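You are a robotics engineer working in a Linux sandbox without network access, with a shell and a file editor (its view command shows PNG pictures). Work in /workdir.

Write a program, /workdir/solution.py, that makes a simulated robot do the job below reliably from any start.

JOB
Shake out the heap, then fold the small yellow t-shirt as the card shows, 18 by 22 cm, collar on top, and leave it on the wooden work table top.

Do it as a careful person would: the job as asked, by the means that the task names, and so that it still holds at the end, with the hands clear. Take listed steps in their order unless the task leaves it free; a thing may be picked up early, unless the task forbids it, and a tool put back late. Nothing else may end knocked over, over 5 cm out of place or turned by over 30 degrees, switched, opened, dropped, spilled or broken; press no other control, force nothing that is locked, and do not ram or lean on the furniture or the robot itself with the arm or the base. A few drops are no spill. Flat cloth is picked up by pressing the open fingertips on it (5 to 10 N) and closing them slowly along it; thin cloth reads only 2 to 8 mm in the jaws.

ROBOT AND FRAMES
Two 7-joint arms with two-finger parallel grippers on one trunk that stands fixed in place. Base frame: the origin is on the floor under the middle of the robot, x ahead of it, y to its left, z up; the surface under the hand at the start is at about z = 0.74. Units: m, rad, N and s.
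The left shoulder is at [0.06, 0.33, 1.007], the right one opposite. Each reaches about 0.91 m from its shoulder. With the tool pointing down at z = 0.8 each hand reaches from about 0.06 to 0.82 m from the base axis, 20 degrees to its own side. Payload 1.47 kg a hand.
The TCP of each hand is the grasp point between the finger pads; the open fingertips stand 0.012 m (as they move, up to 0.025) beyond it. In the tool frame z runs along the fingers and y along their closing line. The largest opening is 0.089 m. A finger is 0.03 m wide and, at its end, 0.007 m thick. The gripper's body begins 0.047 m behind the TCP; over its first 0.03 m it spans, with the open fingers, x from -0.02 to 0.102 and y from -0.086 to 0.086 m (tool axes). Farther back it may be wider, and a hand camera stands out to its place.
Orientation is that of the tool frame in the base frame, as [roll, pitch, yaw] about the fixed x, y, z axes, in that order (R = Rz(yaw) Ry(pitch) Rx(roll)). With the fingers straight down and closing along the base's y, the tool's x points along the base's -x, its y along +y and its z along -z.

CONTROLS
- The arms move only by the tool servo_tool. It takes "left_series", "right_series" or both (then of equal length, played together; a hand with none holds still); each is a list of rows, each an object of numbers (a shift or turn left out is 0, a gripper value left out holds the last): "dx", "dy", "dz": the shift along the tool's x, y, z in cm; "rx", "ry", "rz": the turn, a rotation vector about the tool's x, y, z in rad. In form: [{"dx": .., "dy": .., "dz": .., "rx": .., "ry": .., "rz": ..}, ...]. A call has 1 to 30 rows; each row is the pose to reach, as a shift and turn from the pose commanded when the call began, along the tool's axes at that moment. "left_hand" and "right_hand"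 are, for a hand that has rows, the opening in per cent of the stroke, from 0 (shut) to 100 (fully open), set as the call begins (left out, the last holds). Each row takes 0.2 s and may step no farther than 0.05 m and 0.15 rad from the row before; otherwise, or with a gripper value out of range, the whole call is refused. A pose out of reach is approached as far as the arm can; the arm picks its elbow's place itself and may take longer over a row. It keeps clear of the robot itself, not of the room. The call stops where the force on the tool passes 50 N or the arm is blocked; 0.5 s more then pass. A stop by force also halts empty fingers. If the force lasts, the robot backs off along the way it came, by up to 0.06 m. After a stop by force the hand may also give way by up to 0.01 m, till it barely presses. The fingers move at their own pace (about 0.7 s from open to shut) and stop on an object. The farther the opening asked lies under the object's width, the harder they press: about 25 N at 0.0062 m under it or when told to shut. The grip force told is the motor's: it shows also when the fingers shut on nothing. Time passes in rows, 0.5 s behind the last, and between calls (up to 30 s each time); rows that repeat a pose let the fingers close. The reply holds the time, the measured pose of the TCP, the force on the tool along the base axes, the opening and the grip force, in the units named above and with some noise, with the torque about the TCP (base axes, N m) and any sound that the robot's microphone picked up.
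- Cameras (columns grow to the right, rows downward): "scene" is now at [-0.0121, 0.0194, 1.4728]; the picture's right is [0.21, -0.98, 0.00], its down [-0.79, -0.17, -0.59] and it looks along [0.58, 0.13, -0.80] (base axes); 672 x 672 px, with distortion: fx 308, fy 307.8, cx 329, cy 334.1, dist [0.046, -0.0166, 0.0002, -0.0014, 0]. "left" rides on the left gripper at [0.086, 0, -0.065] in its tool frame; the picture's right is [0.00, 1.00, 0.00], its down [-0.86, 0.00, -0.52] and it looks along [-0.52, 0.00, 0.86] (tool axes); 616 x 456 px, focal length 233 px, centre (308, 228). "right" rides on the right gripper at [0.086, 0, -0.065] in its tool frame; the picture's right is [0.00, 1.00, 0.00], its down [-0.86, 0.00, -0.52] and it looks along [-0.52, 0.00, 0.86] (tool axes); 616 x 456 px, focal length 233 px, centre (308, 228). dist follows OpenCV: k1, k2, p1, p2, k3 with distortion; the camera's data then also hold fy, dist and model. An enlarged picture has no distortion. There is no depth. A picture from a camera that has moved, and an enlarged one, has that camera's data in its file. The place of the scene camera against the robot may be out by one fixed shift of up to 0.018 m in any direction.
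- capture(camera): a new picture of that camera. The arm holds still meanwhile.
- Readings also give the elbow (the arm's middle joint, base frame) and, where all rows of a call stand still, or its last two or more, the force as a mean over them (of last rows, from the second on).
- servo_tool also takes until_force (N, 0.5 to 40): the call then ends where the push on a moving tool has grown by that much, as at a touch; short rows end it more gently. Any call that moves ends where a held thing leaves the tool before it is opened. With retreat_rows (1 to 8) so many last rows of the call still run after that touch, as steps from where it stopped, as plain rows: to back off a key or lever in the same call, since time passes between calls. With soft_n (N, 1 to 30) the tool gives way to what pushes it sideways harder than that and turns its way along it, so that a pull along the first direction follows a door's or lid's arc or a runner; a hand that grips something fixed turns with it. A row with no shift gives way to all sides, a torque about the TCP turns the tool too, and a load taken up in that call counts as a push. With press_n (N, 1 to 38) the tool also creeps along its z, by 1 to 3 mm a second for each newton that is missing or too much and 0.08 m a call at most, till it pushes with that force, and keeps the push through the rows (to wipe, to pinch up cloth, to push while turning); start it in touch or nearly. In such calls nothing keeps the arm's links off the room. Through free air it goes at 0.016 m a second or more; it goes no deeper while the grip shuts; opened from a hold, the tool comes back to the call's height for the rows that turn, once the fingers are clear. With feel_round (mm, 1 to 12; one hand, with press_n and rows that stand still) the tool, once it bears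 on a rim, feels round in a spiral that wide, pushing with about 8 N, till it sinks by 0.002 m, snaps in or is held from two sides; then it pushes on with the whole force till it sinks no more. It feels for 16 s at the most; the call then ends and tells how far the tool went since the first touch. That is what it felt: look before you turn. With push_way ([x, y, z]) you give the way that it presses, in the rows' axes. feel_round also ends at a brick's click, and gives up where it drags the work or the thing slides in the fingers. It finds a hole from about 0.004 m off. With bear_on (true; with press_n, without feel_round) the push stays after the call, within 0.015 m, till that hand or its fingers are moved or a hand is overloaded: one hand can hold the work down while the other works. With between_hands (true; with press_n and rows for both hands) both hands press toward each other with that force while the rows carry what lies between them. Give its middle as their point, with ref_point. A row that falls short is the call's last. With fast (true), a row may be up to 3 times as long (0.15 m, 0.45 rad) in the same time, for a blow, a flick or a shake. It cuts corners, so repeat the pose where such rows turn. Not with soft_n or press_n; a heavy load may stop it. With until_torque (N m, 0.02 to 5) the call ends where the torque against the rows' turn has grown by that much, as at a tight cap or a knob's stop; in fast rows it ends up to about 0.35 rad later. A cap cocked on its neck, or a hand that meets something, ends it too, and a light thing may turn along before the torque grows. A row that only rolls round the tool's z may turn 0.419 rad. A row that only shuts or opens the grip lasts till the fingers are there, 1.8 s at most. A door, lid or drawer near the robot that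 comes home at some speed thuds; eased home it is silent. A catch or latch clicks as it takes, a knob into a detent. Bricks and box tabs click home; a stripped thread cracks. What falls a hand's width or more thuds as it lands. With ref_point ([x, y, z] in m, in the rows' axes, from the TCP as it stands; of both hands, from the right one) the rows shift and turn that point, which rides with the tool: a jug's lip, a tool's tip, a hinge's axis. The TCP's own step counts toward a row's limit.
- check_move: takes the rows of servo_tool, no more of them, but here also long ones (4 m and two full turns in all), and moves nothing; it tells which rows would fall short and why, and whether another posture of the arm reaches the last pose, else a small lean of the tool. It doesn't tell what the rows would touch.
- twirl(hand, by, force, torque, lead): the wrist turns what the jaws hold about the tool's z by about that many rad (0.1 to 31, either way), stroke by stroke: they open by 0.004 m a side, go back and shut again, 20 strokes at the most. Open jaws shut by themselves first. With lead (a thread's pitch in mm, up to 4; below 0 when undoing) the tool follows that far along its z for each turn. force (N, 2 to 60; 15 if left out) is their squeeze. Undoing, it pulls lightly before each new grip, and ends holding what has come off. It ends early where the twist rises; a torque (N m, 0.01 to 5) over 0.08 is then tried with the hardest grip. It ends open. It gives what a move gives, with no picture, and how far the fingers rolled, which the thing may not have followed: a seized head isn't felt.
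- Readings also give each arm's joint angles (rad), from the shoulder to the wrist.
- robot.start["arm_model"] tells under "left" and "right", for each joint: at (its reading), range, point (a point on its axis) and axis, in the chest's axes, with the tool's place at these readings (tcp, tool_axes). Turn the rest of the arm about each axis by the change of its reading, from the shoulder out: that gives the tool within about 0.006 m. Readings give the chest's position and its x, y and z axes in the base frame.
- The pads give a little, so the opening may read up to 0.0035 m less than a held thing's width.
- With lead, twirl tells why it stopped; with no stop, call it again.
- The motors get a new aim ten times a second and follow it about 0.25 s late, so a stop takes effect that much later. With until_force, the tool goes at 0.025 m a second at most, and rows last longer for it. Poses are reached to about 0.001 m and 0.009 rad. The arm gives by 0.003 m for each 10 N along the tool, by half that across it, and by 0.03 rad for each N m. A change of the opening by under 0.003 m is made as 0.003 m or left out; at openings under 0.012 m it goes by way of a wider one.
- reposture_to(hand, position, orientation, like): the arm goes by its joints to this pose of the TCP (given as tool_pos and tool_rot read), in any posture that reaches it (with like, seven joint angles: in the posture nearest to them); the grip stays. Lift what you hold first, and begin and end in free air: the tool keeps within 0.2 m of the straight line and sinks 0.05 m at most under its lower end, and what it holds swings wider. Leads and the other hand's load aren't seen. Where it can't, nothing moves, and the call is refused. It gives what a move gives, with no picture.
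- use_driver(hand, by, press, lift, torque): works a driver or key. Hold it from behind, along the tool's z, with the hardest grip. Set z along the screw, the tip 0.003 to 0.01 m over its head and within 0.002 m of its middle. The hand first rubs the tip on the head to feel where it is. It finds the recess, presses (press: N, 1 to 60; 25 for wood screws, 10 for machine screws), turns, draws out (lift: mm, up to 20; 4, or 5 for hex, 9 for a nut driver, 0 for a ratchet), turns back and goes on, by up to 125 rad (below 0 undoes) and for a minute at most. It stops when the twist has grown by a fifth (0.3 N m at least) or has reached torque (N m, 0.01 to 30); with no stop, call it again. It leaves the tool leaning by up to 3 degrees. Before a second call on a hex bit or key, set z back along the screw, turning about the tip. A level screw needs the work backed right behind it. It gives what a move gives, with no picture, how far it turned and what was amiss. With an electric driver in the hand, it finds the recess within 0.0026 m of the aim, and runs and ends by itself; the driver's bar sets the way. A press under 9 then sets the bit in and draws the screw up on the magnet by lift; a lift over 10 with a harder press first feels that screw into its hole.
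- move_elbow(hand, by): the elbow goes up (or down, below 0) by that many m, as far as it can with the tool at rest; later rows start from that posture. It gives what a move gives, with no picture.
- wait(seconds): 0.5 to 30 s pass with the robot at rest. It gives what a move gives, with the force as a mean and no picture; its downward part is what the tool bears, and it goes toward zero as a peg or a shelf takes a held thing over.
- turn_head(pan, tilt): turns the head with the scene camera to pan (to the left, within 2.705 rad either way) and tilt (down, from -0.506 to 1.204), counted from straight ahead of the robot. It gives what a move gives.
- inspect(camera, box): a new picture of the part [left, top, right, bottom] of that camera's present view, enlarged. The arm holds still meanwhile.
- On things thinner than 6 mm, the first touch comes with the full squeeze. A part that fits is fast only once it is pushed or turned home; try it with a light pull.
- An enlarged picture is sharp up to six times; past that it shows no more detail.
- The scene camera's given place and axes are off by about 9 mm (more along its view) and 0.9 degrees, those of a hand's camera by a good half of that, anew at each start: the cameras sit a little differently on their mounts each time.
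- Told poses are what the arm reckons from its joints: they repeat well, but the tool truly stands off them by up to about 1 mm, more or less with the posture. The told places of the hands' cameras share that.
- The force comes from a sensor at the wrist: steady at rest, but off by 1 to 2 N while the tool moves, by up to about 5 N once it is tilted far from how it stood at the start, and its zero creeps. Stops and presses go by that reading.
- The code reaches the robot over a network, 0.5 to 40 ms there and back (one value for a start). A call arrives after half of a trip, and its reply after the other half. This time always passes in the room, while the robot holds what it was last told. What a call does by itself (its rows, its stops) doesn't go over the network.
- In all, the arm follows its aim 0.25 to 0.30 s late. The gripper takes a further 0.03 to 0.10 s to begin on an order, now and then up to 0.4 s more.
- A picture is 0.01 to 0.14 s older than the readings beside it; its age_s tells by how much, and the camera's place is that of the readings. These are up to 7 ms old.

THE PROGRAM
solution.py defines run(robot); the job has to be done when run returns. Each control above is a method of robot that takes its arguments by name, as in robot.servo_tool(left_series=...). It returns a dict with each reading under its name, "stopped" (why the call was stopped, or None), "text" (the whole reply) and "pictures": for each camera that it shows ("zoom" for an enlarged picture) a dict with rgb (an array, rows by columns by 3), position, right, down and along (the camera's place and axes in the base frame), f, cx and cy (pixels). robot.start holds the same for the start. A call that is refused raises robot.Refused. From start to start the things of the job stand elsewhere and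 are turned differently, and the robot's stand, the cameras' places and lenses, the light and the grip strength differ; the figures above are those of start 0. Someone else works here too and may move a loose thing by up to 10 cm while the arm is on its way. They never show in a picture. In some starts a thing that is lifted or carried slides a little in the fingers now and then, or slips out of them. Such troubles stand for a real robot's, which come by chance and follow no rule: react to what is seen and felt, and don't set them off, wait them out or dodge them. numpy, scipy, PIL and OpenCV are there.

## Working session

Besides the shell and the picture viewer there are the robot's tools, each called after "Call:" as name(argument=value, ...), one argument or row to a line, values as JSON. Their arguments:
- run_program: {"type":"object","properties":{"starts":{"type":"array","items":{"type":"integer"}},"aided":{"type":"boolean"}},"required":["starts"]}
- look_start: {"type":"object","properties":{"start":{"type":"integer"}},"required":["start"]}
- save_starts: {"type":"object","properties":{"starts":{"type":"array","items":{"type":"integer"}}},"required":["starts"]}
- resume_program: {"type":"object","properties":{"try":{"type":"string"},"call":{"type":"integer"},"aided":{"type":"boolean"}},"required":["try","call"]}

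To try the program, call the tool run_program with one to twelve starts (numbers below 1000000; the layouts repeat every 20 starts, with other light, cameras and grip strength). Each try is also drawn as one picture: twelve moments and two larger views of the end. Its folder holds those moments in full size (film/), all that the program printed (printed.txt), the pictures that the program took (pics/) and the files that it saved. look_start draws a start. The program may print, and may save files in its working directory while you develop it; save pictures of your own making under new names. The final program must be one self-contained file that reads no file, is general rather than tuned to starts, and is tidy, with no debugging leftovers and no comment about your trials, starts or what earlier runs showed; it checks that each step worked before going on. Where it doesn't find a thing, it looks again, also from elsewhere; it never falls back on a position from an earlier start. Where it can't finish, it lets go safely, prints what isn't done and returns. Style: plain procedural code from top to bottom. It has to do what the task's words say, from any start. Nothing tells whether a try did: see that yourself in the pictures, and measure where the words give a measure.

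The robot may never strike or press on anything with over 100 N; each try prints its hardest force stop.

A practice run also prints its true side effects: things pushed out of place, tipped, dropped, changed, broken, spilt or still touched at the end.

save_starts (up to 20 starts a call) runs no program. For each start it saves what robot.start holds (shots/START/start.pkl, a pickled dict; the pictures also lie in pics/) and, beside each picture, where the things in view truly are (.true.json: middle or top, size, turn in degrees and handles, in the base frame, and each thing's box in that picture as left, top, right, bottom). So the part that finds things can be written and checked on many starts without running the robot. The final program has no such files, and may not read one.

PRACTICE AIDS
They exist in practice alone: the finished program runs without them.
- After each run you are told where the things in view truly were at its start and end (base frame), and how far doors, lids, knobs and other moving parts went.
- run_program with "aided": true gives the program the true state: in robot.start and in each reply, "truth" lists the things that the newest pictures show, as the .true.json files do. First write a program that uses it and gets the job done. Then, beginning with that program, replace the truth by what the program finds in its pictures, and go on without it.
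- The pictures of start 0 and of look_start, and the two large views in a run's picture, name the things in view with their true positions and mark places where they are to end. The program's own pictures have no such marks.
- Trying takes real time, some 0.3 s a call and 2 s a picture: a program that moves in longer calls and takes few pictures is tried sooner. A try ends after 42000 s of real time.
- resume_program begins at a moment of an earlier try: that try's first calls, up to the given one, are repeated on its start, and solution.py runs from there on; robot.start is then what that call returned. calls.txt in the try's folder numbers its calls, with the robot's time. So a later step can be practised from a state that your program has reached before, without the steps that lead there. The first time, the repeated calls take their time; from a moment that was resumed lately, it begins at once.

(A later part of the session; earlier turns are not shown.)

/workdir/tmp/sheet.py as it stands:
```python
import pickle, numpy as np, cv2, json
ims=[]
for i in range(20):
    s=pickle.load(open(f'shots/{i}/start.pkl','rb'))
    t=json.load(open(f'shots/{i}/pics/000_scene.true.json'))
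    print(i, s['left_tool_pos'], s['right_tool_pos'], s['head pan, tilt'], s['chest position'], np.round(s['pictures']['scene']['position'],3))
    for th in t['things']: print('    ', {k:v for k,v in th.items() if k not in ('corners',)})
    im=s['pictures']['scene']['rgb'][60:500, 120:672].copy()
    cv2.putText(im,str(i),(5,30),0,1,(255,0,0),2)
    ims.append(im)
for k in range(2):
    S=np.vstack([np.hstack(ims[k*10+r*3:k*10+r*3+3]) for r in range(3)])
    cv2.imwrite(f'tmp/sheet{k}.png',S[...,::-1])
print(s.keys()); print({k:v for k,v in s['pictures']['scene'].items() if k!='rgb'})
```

View /workdir/tmp/a.png

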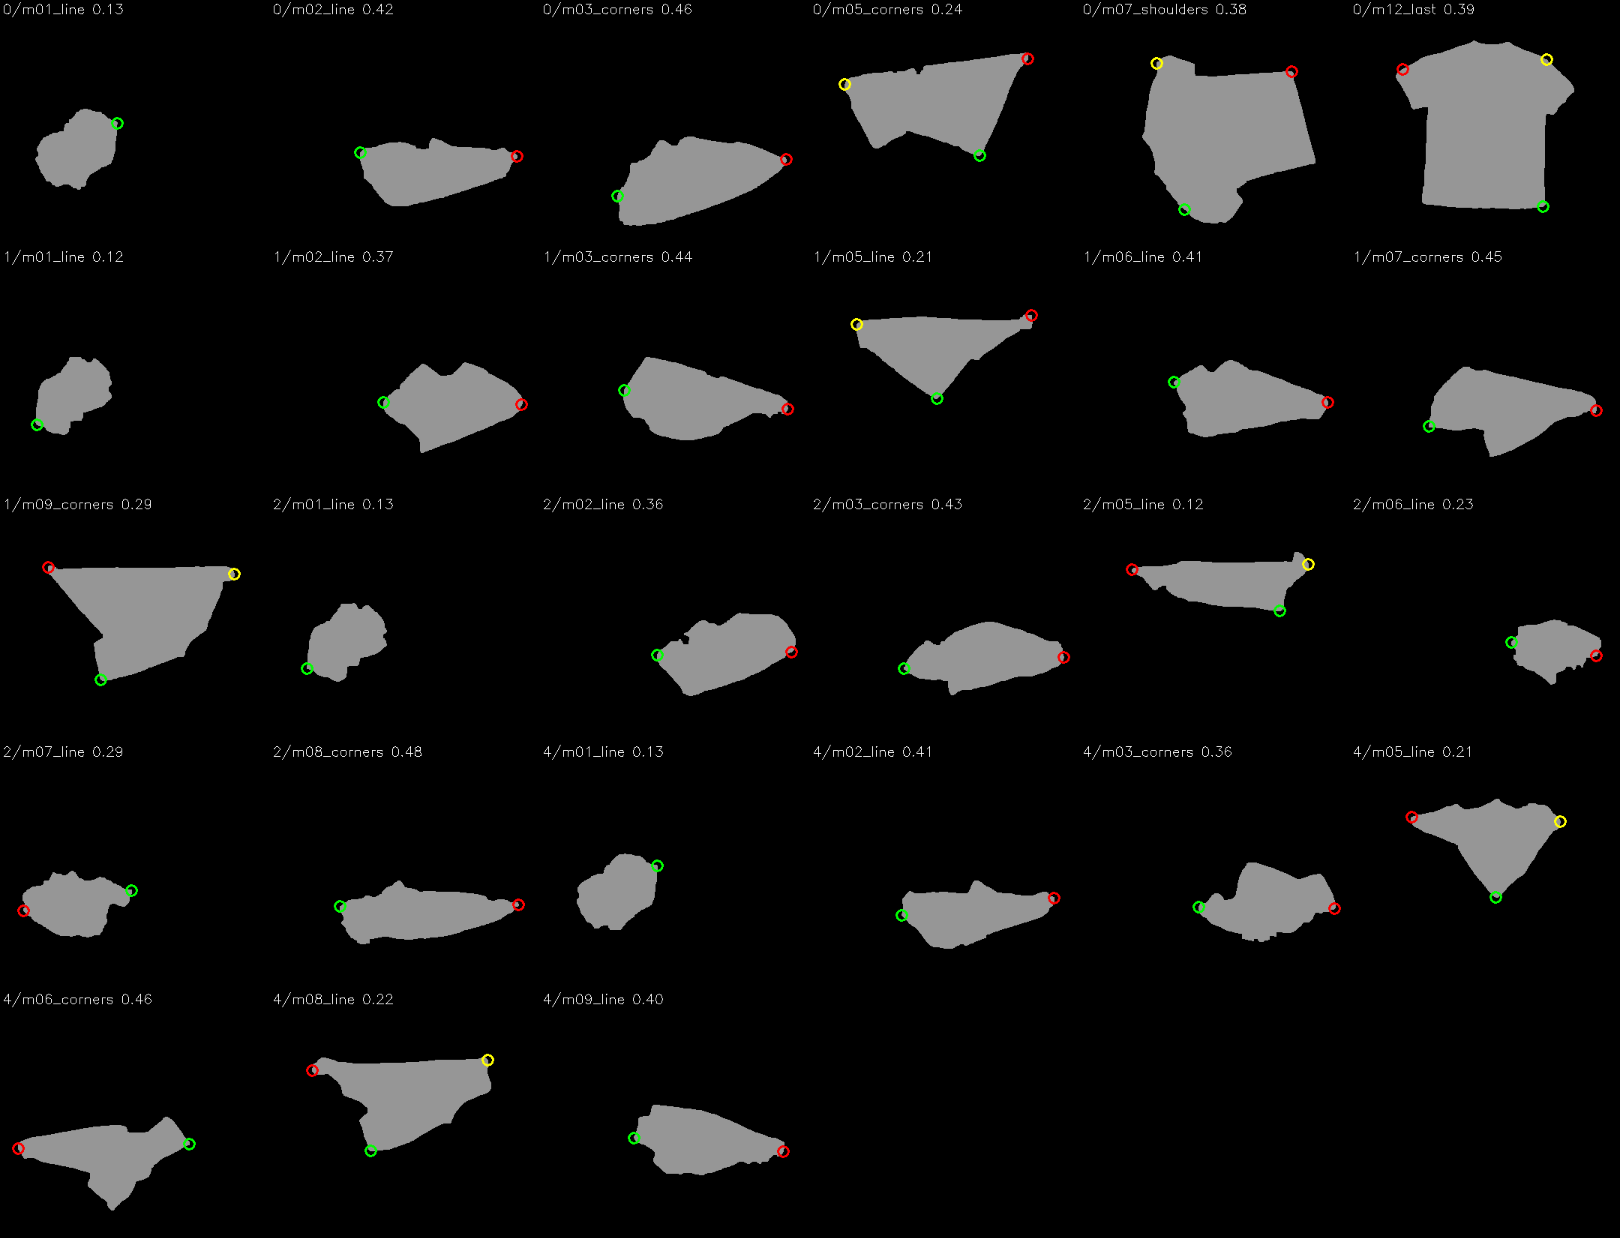

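Call:
run_program(
  starts=[20,21,22,23,24,25,26,27,28,29,30,31],
  aided=true,
)

```text
start 20: the program ran to its end; ended at 239 s after 154 calls; force stops 0; side effects: none; picture: runs/017_start20/film.png
truly, at the start (base frame, m): wooden work table top top [0.805, -0.105, 0.74], turned -90.0 degrees; small yellow t-shirt middle [0.579, 0.152, 0.774], its own corners (two of the hem, then the upper outer ends) [[0.648, 0.152, 0.742], [0.591, 0.152, 0.741], [0.55, 0.246, 0.741], [0.638, 0.07, 0.745]], the middle of its top edge [0.488, 0.157, 0.741], 21% lying open
truly, at the end (base frame, m): wooden work table top top [0.805, -0.105, 0.74], turned -90.0 degrees; small yellow t-shirt middle [0.678, -0.003, 0.744], its own corners (two of the hem, then the upper outer ends) [[0.558, -0.166, 0.742], [0.553, 0.152, 0.742], [0.782, 0.243, 0.747], [0.755, -0.198, 0.746]], the middle of its top edge [0.859, -0.003, 0.742], 87% lying open; lid middle [0.6, 0.61, 1.01], turned 90.0 degrees; water bottle middle [0.6, 0.61, 0.906], turned 90.0 degrees; fish oil capsule middle [0.32, 0.613, 0.81], turned 2.0 degrees; fish oil capsule middle [0.32, 0.633, 0.81], turned 2.0 degrees; pill dish middle [0.32, 0.63, 0.81], turned 0.0 degrees; fish oil capsule middle [0.32, 0.653, 0.81], turned 2.0 degrees; evening pill organizer monday lid middle [0.431, 0.775, 0.826], turned to -0.0 degrees (shut 0.0, open 110.0)
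truly, parts that move: evening pill organizer monday lid turns from 0 (shut) to 110 (open) degrees: -0 at the start, -0 to -0 on the way, -0 at the end
Putting the shirt down again: a move was stopped: stopped in row 13 (left hand): the held thing left the tool; the commanded pose is now the measured one
Not done: the shirt could not be spread flat

start 21: the program ran to its end; ended at 272 s after 176 calls; force stops 0; side effects: none; picture: runs/017_start21/film.png
truly, at the start (base frame, m): wooden work table top top [0.805, -0.105, 0.74], turned -90.0 degrees; small yellow t-shirt middle [0.591, 0.158, 0.774], its own corners (two of the hem, then the upper outer ends) [[0.522, 0.158, 0.742], [0.579, 0.158, 0.741], [0.62, 0.064, 0.741], [0.532, 0.24, 0.745]], the middle of its top edge [0.682, 0.153, 0.741], 20% lying open
truly, at the end (base frame, m): wooden work table top top [0.805, -0.105, 0.74], turned -90.0 degrees; small yellow t-shirt middle [0.538, -0.009, 0.753], its own corners (two of the hem, then the upper outer ends) [[0.621, -0.006, 0.747], [0.621, 0.056, 0.757], [0.555, -0.021, 0.76], [0.56, 0.026, 0.748]], the middle of its top edge [0.657, -0.023, 0.742], 30% lying open; water bottle middle [0.6, 0.61, 0.906], turned 90.0 degrees; fish oil capsule middle [0.32, 0.613, 0.81], turned 2.0 degrees; fish oil capsule middle [0.32, 0.633, 0.81], turned 2.0 degrees; pill dish middle [0.32, 0.63, 0.81], turned 0.0 degrees; fish oil capsule middle [0.32, 0.653, 0.81], turned 2.0 degrees; evening pill organizer tuesday lid middle [0.396, 0.775, 0.826], turned to -0.0 degrees (shut 0.0, open 110.0); evening pill organizer monday lid middle [0.431, 0.775, 0.826], turned to -0.0 degrees (shut 0.0, open 110.0); evening pill organizer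 wednesday lid middle [0.36, 0.775, 0.826], turned to -0.0 degrees (shut 0.0, open 110.0)
truly, parts that move: evening pill organizer tuesday lid turns from 0 (shut) to 110 (open) degrees: -0 at the start, -0 to -0 on the way, -0 at the end; evening pill organizer monday lid turns from 0 (shut) to 110 (open) degrees: -0 at the start, -0 to -0 on the way, -0 at the end; evening pill organizer wednesday lid turns from 0 (shut) to 110 (open) degrees: -0 at the start, -0 to -0 on the way, -0 at the end
Not done: the hem does not lie at the collar

start 22: the program ran to its end; ended at 265 s after 168 calls; force stops 0; side effects: none; picture: runs/017_start22/film.png
truly, at the start (base frame, m): wooden work table top top [0.805, -0.105, 0.74], turned -90.0 degrees; small yellow t-shirt middle [0.591, 0.158, 0.774], its own corners (two of the hem, then the upper outer ends) [[0.522, 0.158, 0.742], [0.579, 0.158, 0.741], [0.62, 0.064, 0.741], [0.532, 0.24, 0.745]], the middle of its top edge [0.682, 0.153, 0.741], 20% lying open
truly, at the end (base frame, m): wooden work table top top [0.805, -0.105, 0.74], turned -90.0 degrees; small yellow t-shirt middle [0.577, 0.012, 0.752], its own corners (two of the hem, then the upper outer ends) [[0.479, -0.032, 0.752], [0.471, 0.045, 0.757], [0.552, -0.03, 0.753], [0.571, 0.049, 0.753]], the middle of its top edge [0.483, 0.011, 0.746], 27% lying open; water bottle middle [0.6, 0.61, 0.906], turned 90.0 degrees; fish oil capsule middle [0.32, 0.613, 0.81], turned 2.0 degrees; fish oil capsule middle [0.32, 0.633, 0.81], turned 2.0 degrees; pill dish middle [0.32, 0.63, 0.81], turned 0.0 degrees; fish oil capsule middle [0.32, 0.653, 0.81], turned 2.0 degrees; evening pill organizer tuesday lid middle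 [0.396, 0.775, 0.826], turned to -0.0 degrees (shut 0.0, open 110.0); evening pill organizer monday lid middle [0.431, 0.775, 0.826], turned to -0.0 degrees (shut 0.0, open 110.0)
truly, parts that move: evening pill organizer tuesday lid turns from 0 (shut) to 110 (open) degrees: -0 at the start, -0 to -0 on the way, -0 at the end; evening pill organizer monday lid turns from 0 (shut) to 110 (open) degrees: -0 at the start, -0 to -0 on the way, -0 at the end; evening pill organizer wednesday lid turns from 0 (shut) to 110 (open) degrees: -0 at the start, -0 to -0 on the way, -0 at the end
The folded shirt measures 18.5 by 21.7 cm.
The shirt is folded.

start 23: the program ran to its end; ended at 295 s after 188 calls; force stops 0; side effects: none; picture: runs/017_start23/film.png
truly, at the start (base frame, m): wooden work table top top [0.805, -0.105, 0.74], turned -90.0 degrees; small yellow t-shirt middle [0.579, 0.152, 0.774], its own corners (two of the hem, then the upper outer ends) [[0.648, 0.152, 0.742], [0.591, 0.152, 0.741], [0.55, 0.246, 0.741], [0.638, 0.07, 0.745]], the middle of its top edge [0.488, 0.157, 0.741], 21% lying open
truly, at the end (base frame, m): wooden work table top top [0.805, -0.105, 0.74], turned -90.0 degrees; small yellow t-shirt middle [0.569, 0.011, 0.751], its own corners (two of the hem, then the upper outer ends) [[0.47, -0.032, 0.757], [0.465, 0.023, 0.752], [0.554, -0.04, 0.749], [0.561, 0.042, 0.753]], the middle of its top edge [0.48, 0.002, 0.755], 26% lying open; lid middle [0.6, 0.61, 1.01], turned 90.0 degrees; water bottle middle [0.6, 0.61, 0.906], turned 90.0 degrees; fish oil capsule middle [0.32, 0.613, 0.81], turned 2.0 degrees; fish oil capsule middle [0.32, 0.633, 0.81], turned 2.0 degrees; pill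 dish middle [0.32, 0.63, 0.81], turned 0.0 degrees; fish oil capsule middle [0.32, 0.653, 0.81], turned 2.0 degrees; evening pill organizer tuesday lid middle [0.396, 0.775, 0.826], turned to -0.0 degrees (shut 0.0, open 110.0); evening pill organizer monday lid middle [0.431, 0.775, 0.826], turned to -0.0 degrees (shut 0.0, open 110.0)
truly, parts that move: evening pill organizer tuesday lid turns from 0 (shut) to 110 (open) degrees: -0 at the start, -0 to -0 on the way, -0 at the end; evening pill organizer monday lid turns from 0 (shut) to 110 (open) degrees: -0 at the start, -0 to -0 on the way, -0 at the end; evening pill organizer wednesday lid turns from 0 (shut) to 110 (open) degrees: -0 at the start, -0 to -0 on the way, -0 at the end
The folded shirt measures 18.3 by 21.1 cm.
The shirt is folded.

start 24: the program ran to its end; ended at 273 s after 179 calls; force stops 0; side effects: none; picture: runs/017_start24/film.png
truly, at the start (base frame, m): wooden work table top top [0.805, -0.105, 0.74], turned -90.0 degrees; small yellow t-shirt middle [0.579, 0.152, 0.774], its own corners (two of the hem, then the upper outer ends) [[0.648, 0.152, 0.742], [0.591, 0.152, 0.741], [0.55, 0.246, 0.741], [0.638, 0.07, 0.745]], the middle of its top edge [0.488, 0.157, 0.741], 21% lying open
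truly, at the end (base frame, m): wooden work table top top [0.805, -0.105, 0.74], turned -90.0 degrees; small yellow t-shirt middle [0.564, -0.003, 0.751], its own corners (two of the hem, then the upper outer ends) [[0.47, -0.039, 0.761], [0.467, 0.011, 0.758], [0.519, -0.046, 0.75], [0.542, 0.028, 0.753]], the middle of its top edge [0.514, 0.01, 0.77], 28% lying open; water bottle middle [0.6, 0.61, 0.906], turned 90.0 degrees; fish oil capsule middle [0.32, 0.613, 0.81], turned 2.0 degrees; fish oil capsule middle [0.32, 0.633, 0.81], turned 2.0 degrees; pill dish middle [0.32, 0.63, 0.81], turned 0.0 degrees; fish oil capsule middle [0.32, 0.653, 0.81], turned 2.0 degrees; evening pill organizer tuesday lid middle [0.396, 0.775, 0.826], turned to -0.0 degrees (shut 0.0, open 110.0); evening pill organizer monday lid middle [0.431, 0.775, 0.826], turned to -0.0 degrees (shut 0.0, open 110.0)
truly, parts that move: evening pill organizer tuesday lid turns from 0 (shut) to 110 (open) degrees: -0 at the start, -0 to -0 on the way, -0 at the end; evening pill organizer monday lid turns from 0 (shut) to 110 (open) degrees: -0 at the start, -0 to -0 on the way, -0 at the end
The folded shirt measures 19.1 by 21.8 cm.
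Not done: its size is off

start 25: the program ran to its end; ended at 263 s after 155 calls; force stops 0; side effects: none; picture: runs/017_start25/film.png
truly, at the start (base frame, m): wooden work table top top [0.805, -0.105, 0.74], turned -90.0 degrees; small yellow t-shirt middle [0.591, 0.158, 0.774], its own corners (two of the hem, then the upper outer ends) [[0.522, 0.158, 0.742], [0.579, 0.158, 0.741], [0.62, 0.064, 0.741], [0.532, 0.24, 0.745]], the middle of its top edge [0.682, 0.153, 0.741], 20% lying open; lid middle [0.6, 0.61, 1.01], turned 90.0 degrees; water bottle middle [0.6, 0.61, 0.906], turned 90.0 degrees
truly, at the end (base frame, m): wooden work table top top [0.805, -0.105, 0.74], turned -90.0 degrees; small yellow t-shirt middle [0.678, 0.014, 0.744], its own corners (two of the hem, then the upper outer ends) [[0.469, -0.157, 0.753], [0.449, 0.162, 0.742], [0.75, 0.221, 0.741], [0.804, -0.211, 0.753]], the middle of its top edge [0.819, 0.036, 0.763], 90% lying open; lid middle [0.6, 0.61, 1.01], turned 90.0 degrees; water bottle middle [0.6, 0.61, 0.906], turned 90.0 degrees; fish oil capsule middle [0.32, 0.613, 0.81], turned 2.0 degrees; fish oil capsule middle [0.32, 0.633, 0.81], turned 2.0 degrees; pill dish middle [0.32, 0.63, 0.81], turned 0.0 degrees; fish oil capsule middle [0.32, 0.653, 0.81], turned 2.0 degrees; evening pill organizer tuesday lid middle [0.396, 0.775, 0.826], turned to -0.0 degrees (shut 0.0, open 110.0); evening pill organizer monday lid middle [0.431, 0.775, 0.826], turned to -0.0 degrees (shut 0.0, open 110.0); evening pill organizer wednesday lid middle [0.36, 0.775, 0.826], turned to -0.0 degrees (shut 0.0, open 110.0)
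truly, parts that move: evening pill organizer tuesday lid turns from 0 (shut) to 110 (open) degrees: -0 at the start, -0 to -0 on the way, -0 at the end; evening pill organizer monday lid turns from 0 (shut) to 110 (open) degrees: -0 at the start, -0 to -0 on the way, -0 at the end; evening pill organizer wednesday lid turns from 0 (shut) to 110 (open) degrees: -0 at the start, -0 to -0 on the way, -0 at the end
Not done: the shirt could not be spread flat

start 26: the program ran to its end; ended at 254 s after 153 calls; force stops 0; side effects: none; picture: runs/017_start26/film.png
truly, at the start (base frame, m): wooden work table top top [0.805, -0.105, 0.74], turned -90.0 degrees; small yellow t-shirt middle [0.591, 0.158, 0.774], its own corners (two of the hem, then the upper outer ends) [[0.522, 0.158, 0.742], [0.579, 0.158, 0.741], [0.62, 0.064, 0.741], [0.532, 0.24, 0.745]], the middle of its top edge [0.682, 0.153, 0.741], 20% lying open
truly, at the end (base frame, m): wooden work table top top [0.805, -0.105, 0.74], turned -90.0 degrees; small yellow t-shirt middle [0.678, -0.001, 0.743], its own corners (two of the hem, then the upper outer ends) [[0.448, -0.16, 0.749], [0.45, 0.166, 0.744], [0.791, 0.238, 0.752], [0.77, -0.238, 0.742]], the middle of its top edge [0.873, -0.005, 0.742], 100% lying open; lid middle [0.6, 0.61, 1.01], turned 90.0 degrees; water bottle middle [0.6, 0.61, 0.906], turned 90.0 degrees; fish oil capsule middle [0.32, 0.613, 0.81], turned 2.0 degrees; fish oil capsule middle [0.32, 0.633, 0.81], turned 2.0 degrees; pill dish middle [0.32, 0.63, 0.81], turned 0.0 degrees; fish oil capsule middle [0.32, 0.653, 0.81], turned 2.0 degrees; evening pill organizer tuesday lid middle [0.396, 0.775, 0.826], turned to -0.0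 degrees (shut 0.0, open 110.0); evening pill organizer monday lid middle [0.431, 0.775, 0.826], turned to -0.0 degrees (shut 0.0, open 110.0); evening pill organizer wednesday lid middle [0.36, 0.775, 0.826], turned to -0.0 degrees (shut 0.0, open 110.0)
truly, parts that move: evening pill organizer tuesday lid turns from 0 (shut) to 110 (open) degrees: -0 at the start, -0 to -0 on the way, -0 at the end; evening pill organizer monday lid turns from 0 (shut) to 110 (open) degrees: -0 at the start, -0 to -0 on the way, -0 at the end; evening pill organizer wednesday lid turns from 0 (shut) to 110 (open) degrees: -0 at the start, -0 to -0 on the way, -0 at the end
Not done: the shirt could not be spread flat

start 27: the program ran to its end; ended at 258 s after 153 calls; force stops 0; side effects: none; picture: runs/017_start27/film.png
truly, at the start (base frame, m): wooden work table top top [0.805, -0.105, 0.74], turned -90.0 degrees; small yellow t-shirt middle [0.579, 0.152, 0.774], its own corners (two of the hem, then the upper outer ends) [[0.648, 0.152, 0.742], [0.591, 0.152, 0.741], [0.55, 0.246, 0.741], [0.638, 0.07, 0.745]], the middle of its top edge [0.488, 0.157, 0.741], 21% lying open
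truly, at the end (base frame, m): wooden work table top top [0.805, -0.105, 0.74], turned -90.0 degrees; small yellow t-shirt middle [0.683, 0.01, 0.746], its own corners (two of the hem, then the upper outer ends) [[0.594, 0.045, 0.751], [0.775, 0.275, 0.755], [0.476, 0.109, 0.746], [0.786, -0.238, 0.752]], the middle of its top edge [0.58, -0.13, 0.742], 67% lying open; water bottle middle [0.6, 0.61, 0.906], turned 90.0 degrees; fish oil capsule middle [0.32, 0.613, 0.81], turned 2.0 degrees; fish oil capsule middle [0.32, 0.633, 0.81], turned 2.0 degrees; pill dish middle [0.32, 0.63, 0.81], turned 0.0 degrees; fish oil capsule middle [0.32, 0.653, 0.81], turned 2.0 degrees; evening pill organizer tuesday lid middle [0.396, 0.775, 0.826], turned to -0.0 degrees (shut 0.0, open 110.0); evening pill organizer monday lid middle [0.431, 0.775, 0.826], turned to -0.0 degrees (shut 0.0, open 110.0); evening pill organizer wednesday lid middle [0.36, 0.775, 0.826], turned to -0.0 degrees (shut 0.0, open 110.0)
truly, parts that move: evening pill organizer tuesday lid turns from 0 (shut) to 110 (open) degrees: -0 at the start, -0 to -0 on the way, -0 at the end; evening pill organizer monday lid turns from 0 (shut) to 110 (open) degrees: -0 at the start, -0 to -0 on the way, -0 at the end; evening pill organizer wednesday lid turns from 0 (shut) to 110 (open) degrees: -0 at the start, -0 to -0 on the way, -0 at the end
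Not done: the shirt could not be spread flat

start 28: the program ran to its end; ended at 242 s after 155 calls; force stops 0; side effects: none; picture: runs/017_start28/film.png
truly, at the start (base frame, m): wooden work table top top [0.805, -0.105, 0.74], turned -90.0 degrees; small yellow t-shirt middle [0.591, 0.158, 0.774], its own corners (two of the hem, then the upper outer ends) [[0.522, 0.158, 0.742], [0.579, 0.158, 0.741], [0.62, 0.064, 0.741], [0.532, 0.24, 0.745]], the middle of its top edge [0.682, 0.153, 0.741], 20% lying open
truly, at the end (base frame, m): wooden work table top top [0.805, -0.105, 0.74], turned -90.0 degrees; small yellow t-shirt middle [0.655, 0.006, 0.744], its own corners (two of the hem, then the upper outer ends) [[0.888, -0.139, 0.753], [0.867, 0.174, 0.743], [0.555, 0.197, 0.764], [0.557, -0.154, 0.756]], the middle of its top edge [0.452, -0.004, 0.742], 93% lying open; lid middle [0.6, 0.61, 1.01], turned 90.0 degrees; water bottle middle [0.6, 0.61, 0.906], turned 90.0 degrees; fish oil capsule middle [0.32, 0.613, 0.81], turned 2.0 degrees; fish oil capsule middle [0.32, 0.633, 0.81], turned 2.0 degrees; pill dish middle [0.32, 0.63, 0.81], turned 0.0 degrees; fish oil capsule middle [0.32, 0.653, 0.81], turned 2.0 degrees
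truly, parts that move: evening pill organizer tuesday lid turns from 0 (shut) to 110 (open) degrees: -0 at the start, -0 to -0 on the way, -0 at the end; evening pill organizer monday lid turns from 0 (shut) to 110 (open) degrees: -0 at the start, -0 to -0 on the way, -0 at the end
Not done: the shirt could not be spread flat

start 29: the program ran to its end; ended at 245 s after 157 calls; force stops 0; side effects: none; picture: runs/017_start29/film.png
truly, at the start (base frame, m): wooden work table top top [0.805, -0.105, 0.74], turned -90.0 degrees; small yellow t-shirt middle [0.591, 0.158, 0.774], its own corners (two of the hem, then the upper outer ends) [[0.522, 0.158, 0.742], [0.579, 0.158, 0.741], [0.62, 0.064, 0.741], [0.532, 0.24, 0.745]], the middle of its top edge [0.682, 0.153, 0.741], 20% lying open
truly, at the end (base frame, m): wooden work table top top [0.805, -0.105, 0.74], turned -90.0 degrees; small yellow t-shirt middle [0.658, -0.006, 0.743], its own corners (two of the hem, then the upper outer ends) [[0.874, -0.181, 0.749], [0.894, 0.127, 0.75], [0.554, 0.173, 0.76], [0.53, -0.175, 0.757]], the middle of its top edge [0.46, 0.005, 0.742], 96% lying open; water bottle middle [0.6, 0.61, 0.906], turned 90.0 degrees; fish oil capsule middle [0.32, 0.613, 0.81], turned 2.0 degrees; fish oil capsule middle [0.32, 0.633, 0.81], turned 2.0 degrees; pill dish middle [0.32, 0.63, 0.81], turned 0.0 degrees; fish oil capsule middle [0.32, 0.653, 0.81], turned 2.0 degrees; evening pill organizer tuesday lid middle [0.396, 0.775, 0.826], turned to -0.0 degrees (shut 0.0, open 110.0); evening pill organizer monday lid middle [0.431, 0.775, 0.826], turned to -0.0 degrees (shut 0.0, open 110.0); evening pill organizer wednesday lid middle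 [0.36, 0.775, 0.826], turned to -0.0 degrees (shut 0.0, open 110.0)
truly, parts that move: evening pill organizer tuesday lid turns from 0 (shut) to 110 (open) degrees: -0 at the start, -0 to -0 on the way, -0 at the end; evening pill organizer monday lid turns from 0 (shut) to 110 (open) degrees: -0 at the start, -0 to -0 on the way, -0 at the end; evening pill organizer wednesday lid turns from 0 (shut) to 110 (open) degrees: -0 at the start, -0 to -0 on the way, -0 at the end
Not done: the shirt could not be spread flat

start 30: the program ran to its end; ended at 259 s after 162 calls; force stops 0; side effects: none; picture: runs/017_start30/film.png
truly, at the start (base frame, m): wooden work table top top [0.805, -0.105, 0.74], turned -90.0 degrees; small yellow t-shirt middle [0.591, 0.158, 0.774], its own corners (two of the hem, then the upper outer ends) [[0.522, 0.158, 0.742], [0.579, 0.158, 0.741], [0.62, 0.064, 0.741], [0.532, 0.24, 0.745]], the middle of its top edge [0.682, 0.153, 0.741], 20% lying open
truly, at the end (base frame, m): wooden work table top top [0.805, -0.105, 0.74], turned -90.0 degrees; small yellow t-shirt middle [0.674, -0.014, 0.743], its own corners (two of the hem, then the upper outer ends) [[0.437, -0.164, 0.742], [0.457, 0.163, 0.75], [0.8, 0.222, 0.75], [0.765, -0.261, 0.744]], the middle of its top edge [0.867, -0.031, 0.742], 100% lying open; water bottle middle [0.6, 0.61, 0.906], turned 90.0 degrees; fish oil capsule middle [0.32, 0.613, 0.81], turned 2.0 degrees; fish oil capsule middle [0.32, 0.633, 0.81], turned 2.0 degrees; pill dish middle [0.32, 0.63, 0.81], turned 0.0 degrees; fish oil capsule middle [0.32, 0.653, 0.81], turned 2.0 degrees; evening pill organizer tuesday lid middle [0.396, 0.775, 0.826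], turned to -0.0 degrees (shut 0.0, open 110.0); evening pill organizer monday lid middle [0.431, 0.775, 0.826], turned to -0.0 degrees (shut 0.0, open 110.0)
truly, parts that move: evening pill organizer tuesday lid turns from 0 (shut) to 110 (open) degrees: -0 at the start, -0 to -0 on the way, -0 at the end; evening pill organizer monday lid turns from 0 (shut) to 110 (open) degrees: -0 at the start, -0 to -0 on the way, -0 at the end
Not done: the shirt could not be spread flat

start 31: the program ran to its end; ended at 313 s after 187 calls; force stops 0; side effects: none; picture: runs/017_start31/film.png
truly, at the start (base frame, m): wooden work table top top [0.805, -0.105, 0.74], turned -90.0 degrees; small yellow t-shirt middle [0.579, 0.152, 0.774], its own corners (two of the hem, then the upper outer ends) [[0.648, 0.152, 0.742], [0.591, 0.152, 0.741], [0.55, 0.246, 0.741], [0.638, 0.07, 0.745]], the middle of its top edge [0.488, 0.157, 0.741], 21% lying open
truly, at the end (base frame, m): wooden work table top top [0.805, -0.105, 0.74], turned -90.0 degrees; small yellow t-shirt middle [0.578, 0.002, 0.751], its own corners (two of the hem, then the upper outer ends) [[0.475, -0.042, 0.755], [0.469, 0.025, 0.749], [0.545, -0.036, 0.75], [0.572, 0.049, 0.757]], the middle of its top edge [0.481, -0.023, 0.75], 28% lying open; lid middle [0.6, 0.61, 1.01], turned 90.0 degrees; water bottle middle [0.6, 0.61, 0.906], turned 90.0 degrees; fish oil capsule middle [0.32, 0.613, 0.81], turned 2.0 degrees; fish oil capsule middle [0.32, 0.633, 0.81], turned 2.0 degrees; pill dish middle [0.32, 0.63, 0.81], turned 0.0 degrees; fish oil capsule middle [0.32, 0.653, 0.81], turned 2.0 degrees
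truly, parts that move: evening pill organizer tuesday lid turns from 0 (shut) to 110 (open) degrees: -0 at the start, -0 to -0 on the way, -0 at the end; evening pill organizer monday lid turns from 0 (shut) to 110 (open) degrees: -0 at the start, -0 to -0 on the way, -0 at the end
The folded shirt measures 19.3 by 21.8 cm.
Not done: its size is off
```

```bash
cd /workdir; for s in 20 21 22 23 24 25 26 27 28 29 30 31; do echo "--- $s"; grep "^==\|ready?\|TROUBLE\|MISSED\|FAULT\|RESULT\|END\|^end\|^start\|face:\|REPOST" runs/017_start$s/log.txt | sed -E "s/^== \[.*'([a-z]+)'\] /== \1 /" | cut -c1-130; done
```

```text
--- 20
start 14:02:26
== heap 0.434 [0.472, 0.068, -0.004, 4.665, 0.007] 14:04:09
   ready? 0.327 0.234 [-0.162, -0.163] -0.004 0.068 0
TROUBLE a move was stopped: stopped in row 13 (left hand): the held thing left the tool; the commanded pose is now the measured on
== heap 0.429 [0.637, 0.339, 2.931, 4.713, 0.0] 14:14:07
   ready? 0.291 0.244 [0.424, 0.492] 2.931 0.339 172
== line 0.755 [0.604, -0.041, 1.637, 4.712, -0.0] 14:23:15
   ready? 0.218 0.245 [0.055, 0.376] 1.637 -0.041 235
== corners 0.933 [0.818, -0.011, 5.523, 0.777, -0.034] 14:32:56
   ready? 0.231 0.281 [0.359, 0.137] -0.761 -0.011 377
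== corners 0.962 [0.701, -0.003, 4.485, 3.209, 0.211] 14:42:33
   ready? 0.027 0.011 [0.506, 0.193] -1.798 -0.003 0
   face: blue 0.025 yellow 0.914
== shoulders 0.934 [0.675, 0.007, 0.066, 5.953, 0.198] 15:05:06
   ready? 0.017 0.019 [0.03, 0.052] 0.066 0.007 0
   face: blue 0.0 yellow 0.999
== shoulders 0.957 [0.672, 0.004, 6.229, 4.531, 0.188] 15:15:42
   ready? 0.013 0.033 [0.047, 0.029] -0.054 0.004 0
== hem 0.948 [0.653, -0.005, 3.096, 1.727, 0.184] 15:26:23
   ready? 0.008 0.044 [0.471, 0.486] 3.096 -0.005 351
   face: blue 0.0 yellow 1.0
end 239.5 15:36:33
--- 21
start 14:03:16
== heap 0.382 [0.658, 0.218, 2.161, 4.712, -0.0] 14:05:15
   ready? 0.233 0.269 [0.25, 0.518] 2.161 0.218 0
== line 0.7 [0.451, -0.147, 5.06, 4.712, -0.0] 14:16:50
   ready? 0.192 0.248 [0.122, -0.181] -1.223 -0.147 0
== corners 0.66 [0.698, -0.088, 2.343, 1.536, -0.008] 14:30:46
   ready? 0.173 0.258 [0.341, 0.572] 2.343 -0.088 0
== corners 0.935 [0.701, -0.025, 1.869, 2.855, 0.178] 14:41:11
   ready? 0.094 0.019 [0.212, 0.52] 1.869 -0.025 348
   face: blue 0.001 yellow 0.917
== shoulders 0.948 [0.665, 0.001, 0.029, 0.572, 0.204] 14:50:57
   ready? 0.016 0.048 [0.029, 0.038] 0.029 0.001 0
== hem 0.954 [0.654, 0.004, 3.108, 4.559, 0.182] 15:01:01
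   ready? 0.008 0.046 [0.476, 0.487] 3.108 0.004 332
   face: blue 0.001 yellow 0.928
== shoulders 0.963 [0.66, -0.005, -0.008, 0.014, 0.406] 15:10:56
   ready? 0.007 0.04 [0.03, 0.027] -0.008 -0.005 0
   face: blue 0.0 yellow 0.999
== shoulders 0.984 [0.656, 0.001, -0.015, 0.307, 0.234] 15:21:55
   ready? 0.005 0.021 [0.026, 0.021] -0.015 0.001 0
REPOSTURE left [-0.787, 0.496, 1.511, 1.515, -0.71, 1.347, 0.728]
REPOSTURE right [-0.737, 0.332, 1.316, 1.531, -0.503, 1.258, 0.616]
FAULT the hem does not lie at the collar
RESULT ['the hem does not lie at the collar']
end 271.6 15:46:07
--- 22
start 14:02:20
== heap 0.37 [0.665, 0.214, 2.143, 4.712, -0.0] 14:03:54
   ready? 0.238 0.273 [0.247, 0.517] 2.143 0.214 0
== line 0.645 [0.492, -0.149, 1.771, 1.573, 0.0] 14:13:59
   ready? 0.2 0.24 [-0.028, 0.288] 1.771 -0.149 0
== corners 0.879 [0.822, -0.047, 0.12, 6.173, 0.085] 14:31:58
   ready? 0.136 0.11 [0.167, 0.205] 0.12 -0.047 0
== hem 0.959 [0.679, 0.003, 3.134, 4.564, 0.172] 14:41:28
   ready? 0.023 0.051 [0.5, 0.502] 3.134 0.003 401
   face: blue 0.0 yellow 0.958
== shoulders 0.959 [0.681, -0.002, -0.018, 3.086, 0.202] 14:50:44
   ready? 0.049 0.009 [0.046, 0.04] -0.018 -0.002 0
   face: blue 0.0 yellow 1.0
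== shoulders 0.976 [0.673, 0.001, -0.013, 5.857, 0.221] 15:02:06
   ready? 0.009 0.01 [0.037, 0.033] -0.013 0.001 0
MISSED
REPOSTURE left [-1.644, -0.382, 1.735, 1.552, 0.349, 1.201, 0.091]
REPOSTURE right [-1.791, -0.253, 1.99, 1.545, 0.159, 1.182, 0.209]
   END widths [0.186, 0.185] length 0.217 stray 0.002 skew 0.013 rosette [0.155, -0.003]
RESULT []
end 264.9 15:47:04
--- 23
start 14:03:29
== heap 0.379 [0.513, 0.104, 2.357, 1.571, -0.0] 14:05:10
   ready? 0.228 0.261 [0.156, 0.383] 2.357 0.104 0
== line 0.546 [0.625, -0.077, 1.435, 4.712, 0.0] 14:14:08
   ready? 0.196 0.277 [0.028, 0.347] 1.435 -0.077 18
== corners 0.899 [0.805, -0.023, 6.289, -0.059, 0.039] 14:30:33
   ready? 0.175 0.155 [0.168, 0.17] 0.005 -0.023 123
== corners 0.939 [0.686, -0.029, 1.776, 5.567, 0.181] 14:43:22
   ready? 0.019 0.067 [0.169, 0.484] 1.776 -0.029 200
== corners 0.941 [0.723, 0.009, 2.45, 3.828, 0.062] 14:57:31
   ready? 0.222 0.031 [0.392, 0.597] 2.45 0.009 0
   face: blue 0.026 yellow 0.862
== shoulders 0.967 [0.668, 0.005, 0.003, -0.019, 0.406] 15:18:56
   ready? 0.013 0.007 [0.032, 0.033] 0.003 0.005 0
REPOSTURE left [-0.801, 0.461, 1.494, 1.532, -0.672, 1.318, 0.707]
REPOSTURE right [-0.773, 0.496, 1.506, 1.51, -0.714, 1.358, 0.737]
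MISSED
   END widths [0.183, 0.183] length 0.211 stray 0.002 skew 0.003 rosette [0.155, -0.006]
RESULT []
end 295.2 15:55:40
--- 24
start 14:02:28
== heap 0.387 [0.653, 0.188, 2.185, 4.712, -0.0] 14:03:59
   ready? 0.235 0.257 [0.25, 0.513] 2.185 0.188 0
== line 0.701 [0.624, -0.075, 1.646, 4.712, 0.0] 14:13:34
   ready? 0.214 0.244 [0.077, 0.398] 1.646 -0.075 0
== corners 0.952 [0.721, 0.01, 3.864, 2.45, 0.064] 14:24:47
   ready? 0.216 0.031 [0.596, 0.383] -2.419 0.01 450
   face: blue 0.001 yellow 0.896
== shoulders 0.947 [0.683, 0.006, 0.088, 6.169, 0.146] 14:34:24
   ready? 0.068 0.048 [0.036, 0.064] 0.088 0.006 0
== hem 0.944 [0.663, -0.016, 3.148, 4.689, 0.157] 14:42:23
   ready? 0.02 0.079 [0.49, 0.488] -3.135 -0.016 399
   face: blue 0.001 yellow 0.907
== shoulders 0.956 [0.675, -0.003, 0.028, 1.624, 0.167] 14:53:18
   ready? 0.009 0.07 [0.037, 0.046] 0.028 -0.003 0
   face: blue 0.001 yellow 0.949
== shoulders 0.962 [0.669, -0.003, 0.006, 0.451, 0.204] 15:05:06
   ready? 0.013 0.016 [0.034, 0.036] 0.006 -0.003 0
REPOSTURE left [0.761, 0.934, -1.419, 0.794, -2.124, -1.646, 3.063]
REPOSTURE right [-1.881, -0.211, 2.117, 1.553, 0.094, 1.166, 0.248]
   END widths [0.199, 0.183] length 0.218 stray 0.004 skew 0.007 rosette [0.162, -0.001]
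RESULT ['its size is off']
end 273.0 15:47:08
--- 25
start 14:02:27
== heap 0.39 [0.66, 0.214, 2.108, 4.712, 0.0] 14:04:23
   ready? 0.227 0.27 [0.234, 0.51] 2.108 0.214 0
== line 0.61 [0.501, -0.139, 1.828, 1.571, 0.0] 14:13:44
   ready? 0.175 0.246 [-0.002, 0.309] 1.828 -0.139 0
== corners 0.55 [0.897, 0.017, 1.565, 4.712, -0.0] 14:35:12
   ready? 0.175 0.279 [0.329, 0.651] 1.565 0.017 0
== corners 0.87 [0.88, 0.034, 3.42, 2.894, 0.011] 15:06:28
   ready? 0.259 0.044 [0.739, 0.651] -2.863 0.034 269
== corners 0.883 [0.701, 0.001, 0.723, 3.405, 0.005] 15:20:54
   ready? 0.266 0.045 [0.016, 0.229] 0.723 0.001 0
== corners 0.925 [0.818, 0.052, 3.538, 2.754, 0.015] 15:36:11
   ready? 0.266 0.06 [0.686, 0.562] -2.745 0.052 287
== line 0.558 [0.661, -0.142, 4.716, 1.571, -0.0] 15:43:33
   ready? 0.2 0.272 [0.416, 0.094] -1.567 -0.142 0
== corners 0.865 [0.773, -0.035, 4.862, 1.361, 0.075] 15:51:43
   ready? 0.08 0.19 [0.492, 0.173] -1.421 -0.035 0
== corners 0.952 [0.731, -0.004, 3.843, 2.425, 0.055] 15:58:51
   ready? 0.224 0.055 [0.605, 0.397] -2.44 -0.004 111
   face: blue 0.001 yellow 0.904
end 263.4 16:05:10
--- 26
start 14:02:28
== heap 0.391 [0.662, 0.211, 2.118, 4.713, 0.0] 14:04:05
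   ready? 0.23 0.271 [0.238, 0.514] 2.118 0.211 0
== line 0.62 [0.487, -0.146, 1.691, 1.57, -0.0] 14:18:04
   ready? 0.205 0.239 [-0.051, 0.269] 1.691 -0.146 0
== corners 0.82 [0.811, -0.044, 0.242, 6.131, 0.066] 14:33:17
   ready? 0.148 0.129 [0.143, 0.22] 0.242 -0.044 0
== corners 0.954 [0.727, 0.001, 1.756, 4.594, 0.166] 14:43:59
   ready? 0.022 0.05 [0.205, 0.522] 1.756 0.001 303
== corners 0.966 [0.729, 0.007, 2.463, 3.855, 0.058] 14:56:37
   ready? 0.221 0.048 [0.401, 0.603] 2.463 0.007 0
   face: blue 0.028 yellow 0.892
== shoulders 0.962 [0.666, 0.025, 0.007, 5.843, 0.23] 15:18:06
   ready? 0.017 0.012 [0.029, 0.031] 0.007 0.025 0
   face: blue 0.001 yellow 0.962
== shoulders 0.953 [0.668, 0.011, -0.001, -0.032, 0.404] 15:29:42
   ready? 0.018 0.017 [0.032, 0.032] -0.001 0.011 0
== hem 0.962 [0.661, -0.001, 3.125, 1.741, 0.185] 15:38:08
   ready? 0.016 0.04 [0.483, 0.488] 3.125 -0.001 277
   face: blue 0.001 yellow 0.98
end 253.5 15:45:15
--- 27
start 14:03:28
== heap 0.364 [0.669, 0.179, 2.008, 4.712, -0.0] 14:05:10
   ready? 0.241 0.274 [0.215, 0.507] 2.008 0.179 0
== line 0.644 [0.618, -0.075, 1.573, 4.711, -0.0] 14:15:49
   ready? 0.202 0.246 [0.052, 0.374] 1.573 -0.075 0
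== corners 0.66 [0.657, -0.044, 4.642, 4.712, -0.0] 14:32:35
   ready? 0.197 0.251 [0.428, 0.106] -1.641 -0.044 0
== corners 0.863 [0.809, -0.007, 0.776, 5.484, 0.089] 14:45:56
   ready? 0.103 0.162 [0.126, 0.352] 0.776 -0.007 0
== corners 0.925 [0.742, 0.039, 1.317, 4.918, 0.103] 14:58:19
   ready? 0.054 0.159 [0.123, 0.434] 1.317 0.039 74
== hem 0.95 [0.672, 0.028, 3.101, 4.691, 0.151] 15:09:47
   ready? 0.014 0.081 [0.489, 0.502] 3.101 0.028 0
   face: blue 0.033 yellow 0.873
== shoulders 0.941 [0.677, -0.001, 0.072, 4.611, 0.143] 15:33:16
   ready? 0.029 0.079 [0.03, 0.053] 0.072 -0.001 0
   face: blue 0.0 yellow 0.949
== shoulders 0.944 [0.672, 0.013, 0.043, 4.44, 0.182] 15:42:25
   ready? 0.019 0.016 [0.029, 0.043] 0.043 0.013 0
end 258.3 15:50:28
--- 28
start 14:02:27
== heap 0.379 [0.658, 0.207, 2.121, 4.713, 0.0] 14:03:58
   ready? 0.23 0.271 [0.239, 0.513] 2.121 0.207 0
== line 0.609 [0.493, -0.159, 1.671, 1.573, 0.0] 14:14:22
   ready? 0.206 0.229 [-0.046, 0.275] 1.671 -0.159 0
== corners 0.639 [0.892, 0.011, 4.685, 1.571, -0.001] 14:31:41
   ready? 0.204 0.236 [0.658, 0.336] -1.598 0.011 0
MISSED
== miss 0.669 [0.893, 0.019, 4.709, 1.567, -0.001] 14:36:46
   ready? 0.197 0.233 [0.653, 0.331] -1.575 0.019 0
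== corners 0.929 [0.741, -0.01, 2.416, 3.869, 0.044] 14:51:16
   ready? 0.234 0.07 [0.404, 0.618] 2.416 -0.01 4
== corners 0.932 [0.711, -0.013, 1.931, 2.806, 0.13] 15:08:40
   ready? 0.139 0.009 [0.24, 0.541] 1.931 -0.013 0
   face: blue 0.038 yellow 0.825
== shoulders 0.935 [0.666, 0.016, 0.026, 0.058, 0.407] 15:31:45
   ready? 0.027 0.011 [0.03, 0.038] 0.026 0.016 0
   face: blue 0.0 yellow 0.974
== shoulders 0.929 [0.678, 0.012, 0.022, 5.848, 0.197] 15:40:31
   ready? 0.016 0.023 [0.042, 0.05] 0.022 0.012 0
end 241.9 15:46:33
--- 29
start 14:03:25
== heap 0.384 [0.664, 0.206, 5.332, 1.571, -0.0] 14:05:09
   ready? 0.24 0.259 [0.259, -0.003] -0.951 0.206 0
== line 0.648 [0.475, -0.143, 1.748, 1.601, 0.004] 14:16:59
   ready? 0.206 0.227 [-0.045, 0.272] 1.748 -0.143 0
== corners 0.911 [0.778, -0.041, 0.251, 5.985, 0.068] 14:35:00
   ready? 0.149 0.14 [0.113, 0.193] 0.251 -0.041 0
== hem 0.943 [0.651, -0.002, 3.184, 1.62, 0.156] 14:43:43
   ready? 0.013 0.071 [0.486, 0.472] -3.099 -0.002 503
   face: blue 0.0 yellow 0.937
== shoulders 0.951 [0.664, 0.007, -0.025, 1.04, 0.206] 14:53:08
   ready? 0.01 0.056 [0.036, 0.028] -0.025 0.007 0
   face: blue 0.0 yellow 0.984
== shoulders 0.934 [0.649, -0.0, 6.253, 4.694, 0.164] 15:03:51
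   ready? 0.017 0.076 [0.022, 0.012] -0.03 -0.0 0
== hem 0.954 [0.654, -0.008, 3.155, 1.65, 0.171] 15:14:08
   ready? 0.012 0.063 [0.484, 0.48] -3.129 -0.008 499
   face: blue 0.001 yellow 0.938
REPOSTURE left [1.503, 0.372, -1.405, 1.557, 0.34, 1.196, 0.093]
== shoulders 0.938 [0.66, -0.004, 0.005, 3.148, 0.179] 15:25:00
   ready? 0.059 0.052 [0.027, 0.029] 0.005 -0.004 0
   face: blue 0.0 yellow 0.99
== shoulders 0.951 [0.662, -0.005, -0.04, 3.133, 0.21] 15:36:07
   ready? 0.022 0.045 [0.036, 0.023] -0.04 -0.005 0
end 245.3 15:43:31
--- 30
start 14:03:30
== heap 0.378 [0.667, 0.204, 2.057, 4.713, -0.0] 14:05:06
   ready? 0.234 0.273 [0.226, 0.511] 2.057 0.204 0
== line 0.618 [0.478, -0.134, 1.741, 1.57, -0.0] 14:15:08
   ready? 0.212 0.238 [-0.048, 0.269] 1.741 -0.134 0
== corners 0.825 [0.738, -0.131, 4.928, 5.952, 0.046] 14:31:47
   ready? 0.172 0.158 [0.441, 0.126] -1.356 -0.131 0
== corners 0.945 [0.72, -0.005, 1.775, 4.523, 0.169] 14:41:34
   ready? 0.019 0.037 [0.203, 0.518] 1.775 -0.005 270
== corners 0.945 [0.724, 0.01, 2.49, 3.842, 0.061] 14:51:33
   ready? 0.223 0.043 [0.403, 0.598] 2.49 0.01 0
MISSED
== miss 0.925 [0.718, 0.012, 2.468, 3.818, 0.06] 14:55:43
   ready? 0.224 0.036 [0.391, 0.592] 2.468 0.012 0
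   face: blue 0.033 yellow 0.892
== shoulders 0.949 [0.673, 0.016, -0.006, 0.451, 0.198] 15:17:24
   ready? 0.016 0.022 [0.038, 0.036] -0.006 0.016 0
   face: blue 0.0 yellow 0.993
== shoulders 0.886 [0.691, 0.003, -0.01, -0.073, 0.112] 15:33:07
   ready? 0.095 0.082 [0.057, 0.054] -0.01 0.003 0
== hem 0.929 [0.667, 0.015, 3.069, 4.664, 0.159] 15:40:52
   ready? 0.016 0.059 [0.479, 0.502] 3.069 0.015 263
   face: blue 0.0 yellow 0.96
end 258.7 15:48:17
--- 31
start 14:03:29
== heap 0.39 [0.667, 0.182, 2.112, 4.712, -0.0] 14:05:14
   ready? 0.241 0.262 [0.237, 0.513] 2.112 0.182 0
== line 0.594 [0.625, -0.054, 1.769, 4.712, 0.0] 14:14:00
   ready? 0.238 0.251 [0.102, 0.418] 1.769 -0.054 0
== corners 0.664 [0.858, 0.004, 4.664, 1.558, -0.004] 14:29:28
   ready? 0.182 0.258 [0.62, 0.298] -1.619 0.004 0
== corners 0.832 [0.754, 0.092, 1.467, 0.364, 0.033] 14:45:02
   ready? 0.169 0.179 [0.16, 0.481] 1.467 0.092 30
== corners 0.964 [0.716, 0.029, 1.818, 3.095, 0.212] 14:58:50
   ready? 0.023 0.01 [0.206, 0.519] 1.818 0.029 0
== corners 0.969 [0.738, 0.022, 2.457, 3.84, 0.056] 15:12:31
   ready? 0.22 0.057 [0.404, 0.608] 2.457 0.022 22
   face: blue 0.001 yellow 0.844
== shoulders 0.952 [0.68, -0.003, 6.256, 3.082, 0.215] 15:25:46
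   ready? 0.024 0.014 [0.044, 0.036] -0.027 -0.003 0
   face: blue 0.001 yellow 0.897
== shoulders 0.967 [0.666, -0.006, -0.036, 3.16, 0.223] 15:38:44
   ready? 0.014 0.009 [0.032, 0.02] -0.036 -0.006 0
REPOSTURE left [-0.792, 0.459, 1.485, 1.525, -0.67, 1.321, 0.705]
REPOSTURE right [-1.703, -0.291, 1.866, 1.553, 0.225, 1.183, 0.166]
   END widths [0.196, 0.189] length 0.218 stray 0.002 skew 0.004 rosette [0.16, -0.016]
RESULT ['its size is off']
end 313.1 16:05:25
```

```bash
cd /workdir; cat dev/sheet.py; for s in 20 21 22; do ls runs/017_start$s/d*.jpg | wc -l; done; python3 dev/sheet.py 'runs/017_start20/d*.jpg' -c 6 -s 320
```

```text
import sys,glob; sys.path.insert(0,'/workdir/dev')
from vis import *
import argparse
a=argparse.ArgumentParser(); a.add_argument('pats',nargs='+'); a.add_argument('-c',type=int,default=4); a.add_argument('-s',type=int,default=400); a.add_argument('-o',default='/workdir/tmp/a.png'); a=a.parse_args()
fs=[f for p in a.pats for f in sorted(glob.glob(p))]
save(a.o,tile([cv2.imread(f)[...,::-1] for f in fs],a.c,a.s,[f.replace('runs/','').replace('pics/','').replace('start','s')[:-4] for f in fs]))
19
27
30
```

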